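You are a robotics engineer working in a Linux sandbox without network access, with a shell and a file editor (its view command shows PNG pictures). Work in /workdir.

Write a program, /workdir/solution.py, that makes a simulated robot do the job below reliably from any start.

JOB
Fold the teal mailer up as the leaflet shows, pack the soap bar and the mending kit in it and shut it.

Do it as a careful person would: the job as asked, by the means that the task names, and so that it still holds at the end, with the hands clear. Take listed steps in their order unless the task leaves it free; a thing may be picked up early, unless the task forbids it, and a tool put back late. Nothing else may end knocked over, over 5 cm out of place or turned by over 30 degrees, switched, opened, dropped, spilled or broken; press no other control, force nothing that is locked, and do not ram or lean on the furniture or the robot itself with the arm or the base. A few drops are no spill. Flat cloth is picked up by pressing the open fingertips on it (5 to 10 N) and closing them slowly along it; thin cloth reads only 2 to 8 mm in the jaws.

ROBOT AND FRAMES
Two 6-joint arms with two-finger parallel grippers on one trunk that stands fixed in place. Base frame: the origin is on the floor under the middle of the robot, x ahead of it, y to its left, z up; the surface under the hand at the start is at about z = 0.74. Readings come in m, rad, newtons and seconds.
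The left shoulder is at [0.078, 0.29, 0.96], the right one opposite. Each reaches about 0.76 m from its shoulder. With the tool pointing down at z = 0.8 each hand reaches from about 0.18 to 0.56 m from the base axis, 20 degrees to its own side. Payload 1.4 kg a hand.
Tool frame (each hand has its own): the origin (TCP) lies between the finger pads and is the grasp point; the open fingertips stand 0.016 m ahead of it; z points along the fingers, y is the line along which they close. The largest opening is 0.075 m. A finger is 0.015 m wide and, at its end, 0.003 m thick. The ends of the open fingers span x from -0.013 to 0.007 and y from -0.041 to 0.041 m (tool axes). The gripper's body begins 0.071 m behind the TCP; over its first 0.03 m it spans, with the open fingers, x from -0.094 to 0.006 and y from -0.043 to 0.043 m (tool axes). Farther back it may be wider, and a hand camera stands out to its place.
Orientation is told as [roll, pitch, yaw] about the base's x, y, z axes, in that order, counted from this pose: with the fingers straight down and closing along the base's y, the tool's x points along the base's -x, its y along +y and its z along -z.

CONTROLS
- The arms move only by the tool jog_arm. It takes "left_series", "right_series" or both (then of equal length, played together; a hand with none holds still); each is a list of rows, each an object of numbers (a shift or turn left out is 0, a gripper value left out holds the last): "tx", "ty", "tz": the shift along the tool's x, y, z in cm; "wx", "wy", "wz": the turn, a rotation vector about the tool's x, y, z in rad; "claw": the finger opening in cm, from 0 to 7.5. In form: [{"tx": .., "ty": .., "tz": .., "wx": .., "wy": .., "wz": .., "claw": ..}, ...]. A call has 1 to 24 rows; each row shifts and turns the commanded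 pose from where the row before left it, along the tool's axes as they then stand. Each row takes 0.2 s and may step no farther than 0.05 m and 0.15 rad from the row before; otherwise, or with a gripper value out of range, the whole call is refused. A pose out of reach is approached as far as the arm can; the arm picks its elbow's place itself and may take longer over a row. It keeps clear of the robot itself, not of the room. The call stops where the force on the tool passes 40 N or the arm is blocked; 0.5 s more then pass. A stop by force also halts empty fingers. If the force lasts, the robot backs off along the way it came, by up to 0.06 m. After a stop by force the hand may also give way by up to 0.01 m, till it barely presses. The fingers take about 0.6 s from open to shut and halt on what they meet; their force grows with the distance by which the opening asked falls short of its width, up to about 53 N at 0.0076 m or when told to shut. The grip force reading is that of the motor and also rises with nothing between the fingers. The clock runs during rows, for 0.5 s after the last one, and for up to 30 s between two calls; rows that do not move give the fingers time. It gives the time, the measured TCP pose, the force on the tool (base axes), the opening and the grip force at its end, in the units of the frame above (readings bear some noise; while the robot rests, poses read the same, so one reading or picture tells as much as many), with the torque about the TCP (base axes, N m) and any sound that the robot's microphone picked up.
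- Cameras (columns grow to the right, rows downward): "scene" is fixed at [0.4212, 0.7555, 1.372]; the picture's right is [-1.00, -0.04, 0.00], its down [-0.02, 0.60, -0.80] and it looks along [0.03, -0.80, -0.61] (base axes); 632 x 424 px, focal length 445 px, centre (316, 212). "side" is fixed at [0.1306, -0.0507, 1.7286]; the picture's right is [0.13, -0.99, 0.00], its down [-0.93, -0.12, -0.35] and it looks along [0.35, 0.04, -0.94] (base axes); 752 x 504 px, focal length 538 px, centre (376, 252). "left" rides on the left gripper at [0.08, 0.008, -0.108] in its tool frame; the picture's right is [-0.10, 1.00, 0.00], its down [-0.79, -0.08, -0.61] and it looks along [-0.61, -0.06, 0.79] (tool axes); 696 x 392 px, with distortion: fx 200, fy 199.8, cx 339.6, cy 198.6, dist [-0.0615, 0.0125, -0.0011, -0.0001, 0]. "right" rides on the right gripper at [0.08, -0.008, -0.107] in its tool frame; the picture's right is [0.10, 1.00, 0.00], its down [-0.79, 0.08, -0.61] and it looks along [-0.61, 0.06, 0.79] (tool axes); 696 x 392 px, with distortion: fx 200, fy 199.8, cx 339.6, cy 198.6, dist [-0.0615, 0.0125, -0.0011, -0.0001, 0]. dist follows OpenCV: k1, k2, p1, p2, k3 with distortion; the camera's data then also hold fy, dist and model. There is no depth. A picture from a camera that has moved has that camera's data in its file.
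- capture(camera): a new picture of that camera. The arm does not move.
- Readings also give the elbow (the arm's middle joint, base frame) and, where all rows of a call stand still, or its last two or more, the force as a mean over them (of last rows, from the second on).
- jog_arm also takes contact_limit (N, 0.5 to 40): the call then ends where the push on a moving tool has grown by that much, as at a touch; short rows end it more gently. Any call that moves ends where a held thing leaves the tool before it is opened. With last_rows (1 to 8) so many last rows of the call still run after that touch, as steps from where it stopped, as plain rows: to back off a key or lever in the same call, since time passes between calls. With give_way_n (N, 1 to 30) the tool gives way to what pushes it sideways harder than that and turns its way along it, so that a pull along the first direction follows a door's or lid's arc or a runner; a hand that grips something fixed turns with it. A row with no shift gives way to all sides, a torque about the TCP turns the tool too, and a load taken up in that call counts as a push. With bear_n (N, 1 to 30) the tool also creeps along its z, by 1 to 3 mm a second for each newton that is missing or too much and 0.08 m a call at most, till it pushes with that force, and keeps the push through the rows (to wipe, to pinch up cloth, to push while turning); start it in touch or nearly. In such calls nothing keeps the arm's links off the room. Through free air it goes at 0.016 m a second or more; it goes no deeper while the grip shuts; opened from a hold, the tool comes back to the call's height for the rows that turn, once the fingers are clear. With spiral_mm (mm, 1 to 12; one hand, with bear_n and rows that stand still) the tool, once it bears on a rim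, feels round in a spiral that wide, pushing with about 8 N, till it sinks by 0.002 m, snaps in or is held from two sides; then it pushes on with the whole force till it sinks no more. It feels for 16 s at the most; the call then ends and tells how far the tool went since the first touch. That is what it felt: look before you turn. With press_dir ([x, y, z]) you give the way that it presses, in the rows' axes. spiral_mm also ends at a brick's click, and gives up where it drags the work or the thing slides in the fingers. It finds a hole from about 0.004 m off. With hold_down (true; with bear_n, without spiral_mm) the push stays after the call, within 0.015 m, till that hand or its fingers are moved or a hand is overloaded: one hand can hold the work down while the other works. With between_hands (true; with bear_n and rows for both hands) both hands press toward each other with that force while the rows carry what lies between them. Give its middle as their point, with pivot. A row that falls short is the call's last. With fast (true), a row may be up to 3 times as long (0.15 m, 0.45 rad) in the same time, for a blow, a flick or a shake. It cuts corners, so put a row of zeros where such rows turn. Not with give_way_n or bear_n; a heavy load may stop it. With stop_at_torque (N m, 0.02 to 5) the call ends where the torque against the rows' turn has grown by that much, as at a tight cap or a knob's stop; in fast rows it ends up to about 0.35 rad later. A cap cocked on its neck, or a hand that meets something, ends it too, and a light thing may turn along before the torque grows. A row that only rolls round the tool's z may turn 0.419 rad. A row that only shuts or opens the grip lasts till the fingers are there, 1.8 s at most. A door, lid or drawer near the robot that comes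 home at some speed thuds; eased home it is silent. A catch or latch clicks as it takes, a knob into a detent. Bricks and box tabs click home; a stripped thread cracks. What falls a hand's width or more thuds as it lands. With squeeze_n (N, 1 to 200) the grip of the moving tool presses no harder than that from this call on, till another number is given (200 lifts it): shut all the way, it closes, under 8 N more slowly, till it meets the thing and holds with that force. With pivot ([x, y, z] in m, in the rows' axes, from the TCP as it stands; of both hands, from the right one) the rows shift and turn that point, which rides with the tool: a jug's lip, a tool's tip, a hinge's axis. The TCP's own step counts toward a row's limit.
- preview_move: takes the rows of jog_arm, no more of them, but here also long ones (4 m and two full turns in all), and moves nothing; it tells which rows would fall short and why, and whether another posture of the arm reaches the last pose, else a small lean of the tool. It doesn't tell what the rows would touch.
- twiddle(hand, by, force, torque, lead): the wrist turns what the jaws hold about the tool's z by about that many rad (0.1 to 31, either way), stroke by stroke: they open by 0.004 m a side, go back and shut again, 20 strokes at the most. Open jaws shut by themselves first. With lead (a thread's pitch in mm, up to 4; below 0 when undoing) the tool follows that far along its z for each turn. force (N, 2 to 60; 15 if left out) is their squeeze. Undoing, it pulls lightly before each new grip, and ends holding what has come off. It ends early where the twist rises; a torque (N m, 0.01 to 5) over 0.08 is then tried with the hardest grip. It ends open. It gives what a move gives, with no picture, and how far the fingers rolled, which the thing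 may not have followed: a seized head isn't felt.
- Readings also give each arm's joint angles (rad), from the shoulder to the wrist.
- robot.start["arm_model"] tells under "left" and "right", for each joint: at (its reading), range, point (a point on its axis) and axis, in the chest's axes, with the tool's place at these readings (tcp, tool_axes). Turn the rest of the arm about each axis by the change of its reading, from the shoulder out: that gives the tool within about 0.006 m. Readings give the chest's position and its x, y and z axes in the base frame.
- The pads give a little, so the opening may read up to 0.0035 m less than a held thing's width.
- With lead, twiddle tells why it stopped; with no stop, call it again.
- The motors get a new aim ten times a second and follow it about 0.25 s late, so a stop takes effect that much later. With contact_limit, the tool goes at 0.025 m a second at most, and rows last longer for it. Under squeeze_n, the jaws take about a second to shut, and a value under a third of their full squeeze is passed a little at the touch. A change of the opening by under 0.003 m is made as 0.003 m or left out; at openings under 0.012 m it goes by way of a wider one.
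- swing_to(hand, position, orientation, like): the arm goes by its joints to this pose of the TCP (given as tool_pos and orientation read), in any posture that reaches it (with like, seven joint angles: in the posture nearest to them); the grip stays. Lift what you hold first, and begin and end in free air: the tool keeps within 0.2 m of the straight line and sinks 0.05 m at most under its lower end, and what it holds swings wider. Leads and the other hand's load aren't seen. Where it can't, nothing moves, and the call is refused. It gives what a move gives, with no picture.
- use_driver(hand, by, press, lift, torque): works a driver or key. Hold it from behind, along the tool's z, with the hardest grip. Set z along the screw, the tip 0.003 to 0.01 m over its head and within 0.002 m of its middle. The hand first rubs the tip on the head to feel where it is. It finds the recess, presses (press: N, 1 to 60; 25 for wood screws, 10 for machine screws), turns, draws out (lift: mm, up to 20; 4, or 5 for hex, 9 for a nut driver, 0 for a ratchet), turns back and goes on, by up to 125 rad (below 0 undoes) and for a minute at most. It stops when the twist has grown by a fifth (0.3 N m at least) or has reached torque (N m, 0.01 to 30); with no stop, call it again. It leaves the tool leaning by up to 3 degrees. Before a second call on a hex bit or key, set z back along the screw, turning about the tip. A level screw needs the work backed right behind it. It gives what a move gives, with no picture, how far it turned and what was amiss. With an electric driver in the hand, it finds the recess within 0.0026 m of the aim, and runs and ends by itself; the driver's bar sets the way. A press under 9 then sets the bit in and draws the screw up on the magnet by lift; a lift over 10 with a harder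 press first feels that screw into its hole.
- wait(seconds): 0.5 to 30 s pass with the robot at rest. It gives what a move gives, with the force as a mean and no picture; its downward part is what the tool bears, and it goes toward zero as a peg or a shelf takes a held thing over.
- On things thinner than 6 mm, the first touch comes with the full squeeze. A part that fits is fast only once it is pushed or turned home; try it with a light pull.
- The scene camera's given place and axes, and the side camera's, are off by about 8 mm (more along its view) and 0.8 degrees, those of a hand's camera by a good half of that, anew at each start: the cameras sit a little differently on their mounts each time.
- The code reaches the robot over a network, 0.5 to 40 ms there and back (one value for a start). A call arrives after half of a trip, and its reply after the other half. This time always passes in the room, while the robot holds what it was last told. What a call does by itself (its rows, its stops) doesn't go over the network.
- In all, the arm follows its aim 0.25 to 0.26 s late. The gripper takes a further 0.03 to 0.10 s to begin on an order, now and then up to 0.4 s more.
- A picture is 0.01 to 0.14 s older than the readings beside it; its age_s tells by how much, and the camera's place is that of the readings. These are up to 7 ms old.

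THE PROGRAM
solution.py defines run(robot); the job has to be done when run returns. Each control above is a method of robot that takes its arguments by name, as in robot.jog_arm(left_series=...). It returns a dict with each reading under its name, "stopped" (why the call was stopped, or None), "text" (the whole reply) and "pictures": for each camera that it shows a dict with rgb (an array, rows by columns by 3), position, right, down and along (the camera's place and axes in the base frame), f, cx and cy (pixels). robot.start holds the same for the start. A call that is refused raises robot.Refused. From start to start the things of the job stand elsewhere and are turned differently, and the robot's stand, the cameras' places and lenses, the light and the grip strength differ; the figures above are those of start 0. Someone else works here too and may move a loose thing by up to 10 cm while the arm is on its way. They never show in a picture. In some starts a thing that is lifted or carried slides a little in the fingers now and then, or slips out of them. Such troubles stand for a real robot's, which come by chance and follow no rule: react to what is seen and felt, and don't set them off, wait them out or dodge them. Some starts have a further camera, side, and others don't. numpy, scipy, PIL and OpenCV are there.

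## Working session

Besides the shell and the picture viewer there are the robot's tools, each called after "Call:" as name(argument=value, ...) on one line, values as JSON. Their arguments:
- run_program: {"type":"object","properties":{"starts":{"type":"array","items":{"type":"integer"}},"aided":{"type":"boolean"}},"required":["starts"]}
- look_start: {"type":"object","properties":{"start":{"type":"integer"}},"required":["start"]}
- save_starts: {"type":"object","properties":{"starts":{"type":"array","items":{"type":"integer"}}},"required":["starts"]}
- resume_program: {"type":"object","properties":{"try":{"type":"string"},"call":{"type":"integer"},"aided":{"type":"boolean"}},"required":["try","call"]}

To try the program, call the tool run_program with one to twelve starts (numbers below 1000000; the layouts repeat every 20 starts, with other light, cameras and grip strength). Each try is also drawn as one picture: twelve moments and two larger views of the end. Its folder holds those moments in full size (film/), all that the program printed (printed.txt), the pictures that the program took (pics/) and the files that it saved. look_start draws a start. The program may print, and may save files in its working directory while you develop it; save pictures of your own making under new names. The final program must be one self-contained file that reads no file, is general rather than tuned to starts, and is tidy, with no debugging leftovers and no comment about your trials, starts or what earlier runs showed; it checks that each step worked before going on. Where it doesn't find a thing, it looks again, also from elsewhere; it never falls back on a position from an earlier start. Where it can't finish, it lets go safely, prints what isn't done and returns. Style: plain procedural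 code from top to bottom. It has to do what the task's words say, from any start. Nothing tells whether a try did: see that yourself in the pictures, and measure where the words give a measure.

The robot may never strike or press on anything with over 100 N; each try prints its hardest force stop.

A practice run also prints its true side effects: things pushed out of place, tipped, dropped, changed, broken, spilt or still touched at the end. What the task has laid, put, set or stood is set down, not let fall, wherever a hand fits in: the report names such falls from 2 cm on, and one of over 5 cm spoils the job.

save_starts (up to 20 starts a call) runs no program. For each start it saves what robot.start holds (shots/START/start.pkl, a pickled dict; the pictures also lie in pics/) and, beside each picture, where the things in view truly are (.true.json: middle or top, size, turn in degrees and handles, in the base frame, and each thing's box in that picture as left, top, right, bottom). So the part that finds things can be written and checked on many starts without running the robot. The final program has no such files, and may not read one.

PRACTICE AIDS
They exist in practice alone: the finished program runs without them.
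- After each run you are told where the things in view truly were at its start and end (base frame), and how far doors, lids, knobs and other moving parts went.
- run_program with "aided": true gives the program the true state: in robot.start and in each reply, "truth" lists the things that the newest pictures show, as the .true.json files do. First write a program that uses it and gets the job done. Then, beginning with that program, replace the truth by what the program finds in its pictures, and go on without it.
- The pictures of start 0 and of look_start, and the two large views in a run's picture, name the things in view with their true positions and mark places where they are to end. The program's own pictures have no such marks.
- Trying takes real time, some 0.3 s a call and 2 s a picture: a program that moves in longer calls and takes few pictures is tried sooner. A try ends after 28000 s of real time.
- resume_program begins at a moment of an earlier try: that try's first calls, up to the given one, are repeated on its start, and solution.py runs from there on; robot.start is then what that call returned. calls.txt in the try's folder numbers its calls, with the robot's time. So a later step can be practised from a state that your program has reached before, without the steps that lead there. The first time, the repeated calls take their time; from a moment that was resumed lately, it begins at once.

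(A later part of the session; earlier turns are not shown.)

```bash
cd /workdir; ls runs | tail -20; wc -l dev/p/*.py; cat dev/p/a_base.py
```

```text
075_start0
076_start0
077_start0
078_start0
079_start0
080_start0
081_start0
082_start0
083_start0
083_start1
083_start2
083_start3
084_start1
084_start10
084_start12
084_start15
084_start17
084_start2
084_start3
084_start5
  410 dev/p/a_base.py
  304 dev/p/b_see.py
  124 dev/p/c_track.py
  617 dev/p/d_steps.py
   98 dev/p/e_job.py
 1553 total
"""Fold the teal mailer, pack the soap bar and the mending kit in it, and shut it.

Lengths are in mm, angles in degrees (joint angles in rad) and forces in N. Places are given in
the mailer's frame unless said otherwise: its origin is on the table under the middle of the
mailer's floor, u points toward the lid, v to the left and z up. A hand, or a side of the mailer,
is named by its sign s: +1 is left and -1 is right.
"""
import itertools
import re
from collections import Counter, namedtuple
from contextlib import suppress
from functools import partial
from types import SimpleNamespace

import cv2
import numpy as np
from scipy.ndimage import map_coordinates
from scipy.optimize import least_squares
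from scipy.spatial.transform import Rotation

LEFT, RIGHT = 1, -1
SIDES = (LEFT, RIGHT)
HAND = {LEFT: "left", RIGHT: "right"}
TABLE_Z = 740.0
DOWN = np.diag([-1.0, 1.0, -1.0])

S = SimpleNamespace()  # what the program knows of the robot and of the things


class Trouble(Exception):
    """A step cannot go on as planned."""


# ---------------------------------------------------------------- geometry

def sind(a):
    return np.sin(np.radians(a))


def cosd(a):
    return np.cos(np.radians(a))


def vec(*a):
    return np.array(a, float)


def unit(a):
    return a / (np.linalg.norm(a, axis=-1, keepdims=True) + 1e-12)


def rot(rotvec):
    return cv2.Rodrigues(np.asarray(rotvec, float))[0]


def rotvec(axes):
    return cv2.Rodrigues(np.ascontiguousarray(axes))[0].ravel()


def rx(a):
    return rot([np.radians(a), 0, 0])


def ry(a):
    return rot([0, np.radians(a), 0])


def rz(a):
    return rot([0, 0, np.radians(a)])


def to_base(p, belief=None):
    """A place in the mailer's frame, told in the base frame."""
    x, y, yaw = (S.belief if belief is None else belief)[:3]
    return p @ rz(yaw).T + vec(x, y, TABLE_Z)


def from_base(p, belief=None):
    """A place in the base frame, told in the mailer's frame."""
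    x, y, yaw = (S.belief if belief is None else belief)[:3]
    return (p - vec(x, y, TABLE_Z)) @ rz(yaw)


# ---------------------------------------------------------------- the mailer's shape

CARD = 3.0
LOCKED = (90, 81, 98)  # the creases of a finished side: outer wall, wall top, inner wall
Panel = namedtuple("Panel", "name parent hinge axis range outline")


def rectangle(u0, u1, v0, v1):
    return [(u0, v0), (u1, v0), (u1, v1), (u0, v1)]


def list_panels():
    """The panels of the flat blank, each after the one that it hangs on."""
    tuck = [(222, 72.5), (259, 72.5), (273, 67), (279, 53)]
    ear = [(58, 85), (114, 85), (113.5, 110), (99, 135), (61, 135), (58, 132)]
    wing = [(120, 77), (124.5, 95), (132, 105), (143, 115), (164, 131), (197, 131), (215.5, 77)]
    inner = [(-51.5, 158), (51.5, 158), (48.5, 220), (-48.5, 220)]
    rows = [("floor", None, (0, 0), (0, 1), (0, 0), rectangle(-54, 54, -88, 88)),
            ("front", "floor", (-54, 0), (0, 1), (0, 105), rectangle(-116.5, -54, -85, 85)),
            ("back", "floor", (54, 0), (0, -1), (0, 105), rectangle(54, 117, -85, 85)),
            ("lid", "back", (117, 0), (0, -1), (-44, 93), rectangle(117, 222, -77, 77)),
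            ("tuck", "lid", (222, 0), (0, -1), (-8, 93), tuck + [(u, -v) for u, v in tuck[::-1]])]
    for s in SIDES:
        for name, parent, hinge, limits, outline in (
                ("front ear", "front", 85, (-56, 109), [(-u, v) for u, v in ear]),
                ("back ear", "back", 85, (-56, 109), ear),
                ("wing", "lid", 77, (-20, 109), wing),
                ("outer", "floor", 88, (-2, 91), rectangle(-55.5, 55.5, 88, 151.4)),
                ("top", ("outer", s), 151.4, (0, 93), rectangle(-52, 52, 151.4, 158)),
                ("inner", ("top", s), 158, (0, 105), inner)):
            rows.append(((name, s), parent, (0, s * hinge), (s, 0), limits, [(u, s * v) for u, v in outline]))
    return [Panel(name, parent, vec(*hinge, CARD / 2), vec(*axis, 0), limits, vec(*outline))
            for name, parent, hinge, axis, limits, outline in rows]


PANELS = list_panels()
INDEX = {panel.name: k for k, panel in enumerate(PANELS)}


def describe_panels():
    """Each panel's bounding planes, points along its rims, and the creases that move it."""
    planes, rims, moved_by = [], [], np.eye(len(PANELS), dtype=bool)
    for k, panel in enumerate(PANELS):
        if panel.parent:
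            moved_by[k] |= moved_by[INDEX[panel.parent]]
        creases = [p for p in PANELS[1:] if panel.name in (p.name, p.parent)]
        corners = np.c_[panel.outline, np.zeros(len(panel.outline))]
        faces = [(0, 0, 1, CARD, True), (0, 0, -1, 0, True)]
        for a, b in zip(corners, np.roll(corners, -1, 0)):
            along = unit(b - a)
            out = np.cross(along, [0, 0, 1])
            out *= np.sign(out @ (a - corners.mean(0)))
            creased = any(abs(along @ p.axis) > 0.999 and abs(out @ (a - p.hinge)) < 0.1 for p in creases)
            faces.append((*out, out @ a + 0.8 * creased, creased))
            count = int(np.linalg.norm(b - a) / 6)
            for i, z in itertools.product(range(count), (0, CARD)):
                rims.append((*(a + (b - a) * (i + 0.5) / count + 0.8 * creased * out + [0, 0, z]), *along, k))
        planes.append(vec(*faces))
    return planes, vec(*rims), moved_by


PLANES, RIMS, MOVED_BY = describe_panels()


def panel_frames(folds):
    """Axes and origins that carry the flat panels to where these folds put them."""
    axes, origins = np.tile(np.eye(3), (len(PANELS), 1, 1)), np.zeros((len(PANELS), 3))
    for k, panel in enumerate(PANELS[1:], 1):
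        parent, turn = INDEX[panel.parent], rot(panel.axis * np.radians(folds[k]))
        axes[k] = axes[parent] @ turn
        origins[k] = axes[parent] @ (panel.hinge - turn @ panel.hinge) + origins[parent]
    return axes, origins


def panel_corners(folds):
    return [np.c_[panel.outline, np.full(len(panel.outline), CARD / 2)] @ axes.T + origin
            for panel, axes, origin in zip(PANELS, *panel_frames(folds))]


def panel_points(folds):
    """Points spread over the faces of all panels."""
    return np.vstack([c.mean(0) + share * (points - c.mean(0)) for c in panel_corners(folds)
                      for share, points in ((0.8, c), (0.8, (c + np.roll(c, 1, 0)) / 2), (0.35, c))])


def fold(name):
    return S.folds[INDEX[name]]


# ---------------------------------------------------------------- the arms

JOINTS = [0, 1, 3, 4, 5, 6]  # the joints that move, among the seven that are read
STIFFNESS = vec(75, 72, 75, 10, 10, 10)  # N m per rad
FRICTION_LAG = np.radians([0.22, 0.75, 0.65, 0.47, 0.42, 0.27])
TIP = vec(0, 0, 16)

# The belief holds the mailer's x, y and yaw and, for each arm, the errors of its joints (6), of
# its shoulder's place (3), of its camera's axes (3) and place (3), and its shoulder's lean (2).
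ARM_PART = {LEFT: slice(3, 20), RIGHT: slice(20, 37)}
ARM_DOUBT = vec(*[1.2] * 6, *[5] * 3, *[0.5] * 3, *[0.8] * 3, 1, 1)
ARM_DRIFT = vec(*[0.04] * 3, *[0.08] * 3, *[0.15] * 3, *[0] * 8)

Pose = namedtuple("Pose", "place axes opening wrench")


def read_arm(start, s):
    model, chest = start["arm_model"][HAND[s]], vec(*start["chest position"])
    return SimpleNamespace(
        rest=vec(*model["at"])[JOINTS], range=vec(*model["range"])[JOINTS],
        points=(vec(*model["point"])[JOINTS] + chest) * 1000, axes=unit(vec(*model["axis"])[JOINTS]),
        tool=(vec(*model["tcp"]) + chest) * 1000, tool_axes=rot(rotvec_of(vec(*model["tool_axes"]).T)))


def rotvec_of(rounded_axes):
    return Rotation.from_matrix(rounded_axes).as_rotvec()


def forward(s, joints):
    """The TCP's place and axes in the base frame, and the Jacobian there."""
    arm, turn, shift, axes, points = S.arms[s], np.eye(3), np.zeros(3), [], []
    for axis, point, angle in zip(arm.axes, arm.points, joints - arm.rest):
        axes.append(turn @ axis)
        points.append(turn @ point + shift)
        turn = turn @ rot(axis * angle)
        shift = points[-1] - turn @ point
    place = turn @ arm.tool + shift
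    return place, turn @ arm.tool_axes, np.vstack([np.cross(axes, place - vec(*points)).T, vec(*axes).T])


def inverse(s, place, axes, joints):
    """Joints for a pose, and by how much the fingertips miss it. At a joint's end the tool leans."""
    low, high = S.arms[s].range.T + vec(0.05, -0.05)[:, None]
    for _ in range(40):
        p, a, jacobian = forward(s, joints)
        jacobian[:3] += np.cross(jacobian[3:].T, a @ TIP).T
        jacobian[3:] *= 30
        error = np.r_[place + axes @ TIP - p - a @ TIP, 30 * rotvec(axes @ a.T)]
        free = np.ones(6)
        for _ in range(2):
            usable = jacobian * free
            step = np.linalg.solve(usable.T @ usable + np.eye(6), usable.T @ error)
            free[((joints <= low) & (step < 0)) | ((joints >= high) & (step > 0))] = 0
        if abs(step).max() < 2e-5:
            break
        joints = np.clip(joints + step * min(1, 0.3 / abs(step).max()), low, high)
    return joints, np.linalg.norm(error[:3]) + 0.3 * np.linalg.norm(error[3:])


def read_tool(s, reply):
    axes = Rotation.from_euler("xyz", reply[HAND[s] + "_orientation"]).as_matrix() @ DOWN
    return vec(*reply[HAND[s] + "_tool_pos"]) * 1000, axes


def read_joints(s):
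    """The model's joint angles for the tool pose that was read last."""
    place, axes = read_tool(s, S.reply)
    joints = vec(*S.reply[HAND[s] + "_joint angles"])[JOINTS]
    for _ in range(4):
        p, a, jacobian = forward(s, joints)
        joints = joints + np.linalg.lstsq(jacobian, np.r_[place - p, rotvec(axes @ a.T)], rcond=1e-6)[0]
    return joints


def joint_errors(s, joints, belief):
    """How far the links lie from what the motors read: fixed offsets, and the wrist's sag."""
    _, axes, jacobian = forward(s, joints)
    lift = jacobian[2] + np.cross(jacobian[3:].T, axes @ vec(-40, 0, -110))[:, 2]
    return np.radians(belief[ARM_PART[s]][:6] - 0.0066 * lift * vec(0, 0, 0, 1, 1, 0))


def shoulder(s, belief):
    """The turn and shift that carry the model's arm to where the true arm stands."""
    errors, origin = belief[ARM_PART[s]], S.arms[s].points[0]
    lean = rot(np.radians([errors[15], errors[16], 0]))
    return lean, origin - lean @ origin + errors[6:9]


def tool_pose(s, joints, belief):
    place, axes, _ = forward(s, joints + joint_errors(s, joints, belief))
    lean, shift = shoulder(s, belief)
    return from_base(lean @ place + shift, belief), rz(-belief[2]) @ lean @ axes


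def joints_for(s, place, axes, near):
    lean, shift = shoulder(s, S.belief)
    joints, miss = inverse(s, (to_base(place) - shift) @ lean, lean.T @ rz(S.belief[2]) @ axes,
                           near + joint_errors(s, near, S.belief))
    return joints - joint_errors(s, joints, S.belief), miss


def pose(point, axes, opening=0, force=(0, 0, 0), tip=TIP):
    """The pose that brings a point of the fingers (tip, in tool axes) to a place, pushing with a force."""
    lever = axes @ vec(*tip)
    return Pose(vec(*point) - lever, axes, opening, np.r_[force, np.cross(lever, force) / 1000])


def shifted(p, *by):
    """A pose moved by some way, without its push."""
    return p._replace(place=p.place + vec(*by), wrench=np.zeros(6))


def turned(p, centre, turn):
    return p._replace(place=centre + turn @ (p.place - centre), axes=turn @ p.axes)


def upright(s, tilt=0, pitch=0):
    """Jaws closing along v; the wrist tilted to its own side and pitched toward the robot."""
    return rx(-s * tilt) @ ry(-pitch) @ DOWN


def leaning(s, lean, toward, spin):
    """The wrist leant toward a bearing (0 the robot, 90 its own side), and spun about the fingers."""
    return rz(-s * toward) @ ry(-lean) @ rz(s * (toward + spin)) @ DOWN


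def aim(s):
    """The pose that a hand was last sent to."""
    arm = S.arms[s]
    return Pose(*tool_pose(s, arm.aim, S.belief), arm.opening, arm.wrench)


def fingertips(s):
    place, axes = tool_pose(s, read_joints(s), S.belief)
    return place + axes @ TIP


def opening(s):
    return S.reply[HAND[s] + "_opening"] * 1000


def call(control, **arguments):
    try:
        reply = getattr(S.robot, control)(**arguments)
    except S.robot.Refused as why:
        raise Trouble(f"the robot refused a call: {why}") from None
    if "left_tool_pos" in reply:
        S.reply = reply
    S.clicks += sum(line.count("click") for line in reply["text"].splitlines() if "heard" in line)
    return reply


def command(s):
    """Joint commands that make a soft arm stay at its aim against friction and give its push."""
    arm, yaw = S.arms[s], rz(S.belief[2])
    wrench = np.r_[yaw @ arm.wrench[:3] / 1000, yaw @ arm.wrench[3:]]
    joints = arm.aim + forward(s, arm.aim)[2].T @ wrench / STIFFNESS + arm.lag
    return np.clip(joints, arm.range[:, 0] + 0.005, arm.range[:, 1] - 0.005)


def move(paths, speed=150, turn=0.7, rest=0, **options):
    """Take the hands through their lists of poses, in step with each other."""
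    paths = {s: [path] if isinstance(path, Pose) else path for s, path in paths.items()}
    plan, last = {s: [] for s in paths}, {s: aim(s) for s in paths}
    before = {s: dict(vars(S.arms[s])) for s in paths}
    for i in range(max(map(len, paths.values()))):
        goals = {s: path[min(i, len(path) - 1)] for s, path in paths.items()}
        count = int(np.ceil(max(rows_needed(s, last[s], goals[s], speed, turn) for s in paths)))
        for (s, b), row in itertools.product(goals.items(), range(count)):
            arm, a, t = S.arms[s], last[s], (row + 1) / count
            joints, miss = joints_for(s, a.place + t * (b.place - a.place),
                                      a.axes @ rot(t * rotvec(a.axes.T @ b.axes)), arm.aim)
            if miss > 6:
                for side in paths:
                    vars(S.arms[side]).update(before[side])
                raise Trouble(f"a pose is out of the {HAND[s]} arm's reach")
            arm.lag = np.clip(arm.lag + 6 * (joints - arm.aim), -FRICTION_LAG, FRICTION_LAG)
            arm.aim, arm.wrench = joints, a.wrench + t * (b.wrench - a.wrench)
            arm.opening = a.opening + t * (b.opening - a.opening)
            plan[s].append((command(s), arm.opening))
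        last = goals
    play({s: rows + rows[-1:] * rest for s, rows in plan.items()}, **options)


def rows_needed(s, a, b, speed, turn):
    near = joints_for(s, a.place, a.axes, S.arms[s].aim)[0]
    far = joints_for(s, b.place, b.axes, near)[0]
    return max(1, np.linalg.norm(b.place - a.place) / (0.2 * speed), abs(far - near).max() / (0.2 * turn),
               np.linalg.norm(rotvec(a.axes.T @ b.axes)) / min(0.2 * turn, 0.1),
               np.linalg.norm(b.wrench[:3] - a.wrench[:3]) / 3)


def play(plan, **options):
    """Send planned joint commands and openings as rows of jog_arm."""
    shortfall = 0
    while any(plan.values()):
        series = {HAND[s] + "_series": [row_to(s, *step) for step in steps[:24]] for s, steps in plan.items()}
        reply = call("jog_arm", **series, **options)
        for metres in re.findall(r"short by ([\d.]+) m", reply["text"]):
            shortfall = max(shortfall, 1000 * float(metres))
            for s in plan:
                S.arms[s].adrift = True
        if not reply["stopped"]:
            plan = {s: steps[24:] for s, steps in plan.items()}
            continue
        # A stop leaves both arms' commands where the arms are.
        let_go = re.search(r"row (\d+)", reply["stopped"]) if "left the tool" in reply["stopped"] else None
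        length = max(map(len, plan.values()))
        for s, arm in S.arms.items():
            steps = plan.get(s, [(arm.sent, arm.opening)] * length)
            arm.sent, arm.adrift = read_joints(s), True
            if let_go:
                steps = steps[min(int(let_go[1]), length) - 1:]
                plan[s] = [(arm.sent + t * (steps[0][0] - arm.sent), steps[0][1]) for t in (0.2, 0.4, 0.6, 0.8)] + steps
            else:
                arm.aim, arm.wrench, arm.lag, arm.opening = arm.sent, np.zeros(6), np.zeros(6), min(opening(s), 75)
        if not let_go:
            raise Trouble(f"a move was cut short ({reply['stopped']})")
    if shortfall > 15:
        raise Trouble("a move fell short")


def row_to(s, joints, claw):
    (a, a_axes, _), (b, b_axes, _) = forward(s, S.arms[s].sent), forward(s, joints)
    S.arms[s].sent = joints
    values = (*((b - a) @ a_axes / 10), *rotvec(a_axes.T @ b_axes), np.clip(claw, 0, 75) / 10)
    return dict(zip(("tx", "ty", "tz", "wx", "wy", "wz", "claw"), map(float, values)))


def realign(s):
    """Rows are steps, so errors stay: tell a hand in free air its commanded pose outright."""
    arm = S.arms[s]
    place, axes, _ = forward(s, arm.sent)
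    call("swing_to", hand=HAND[s], position=(place / 1000).tolist(), like=np.insert(arm.sent, 2, 0).tolist(),
         orientation=Rotation.from_matrix(axes @ DOWN).as_euler("xyz").tolist())
    arm.adrift = False
```

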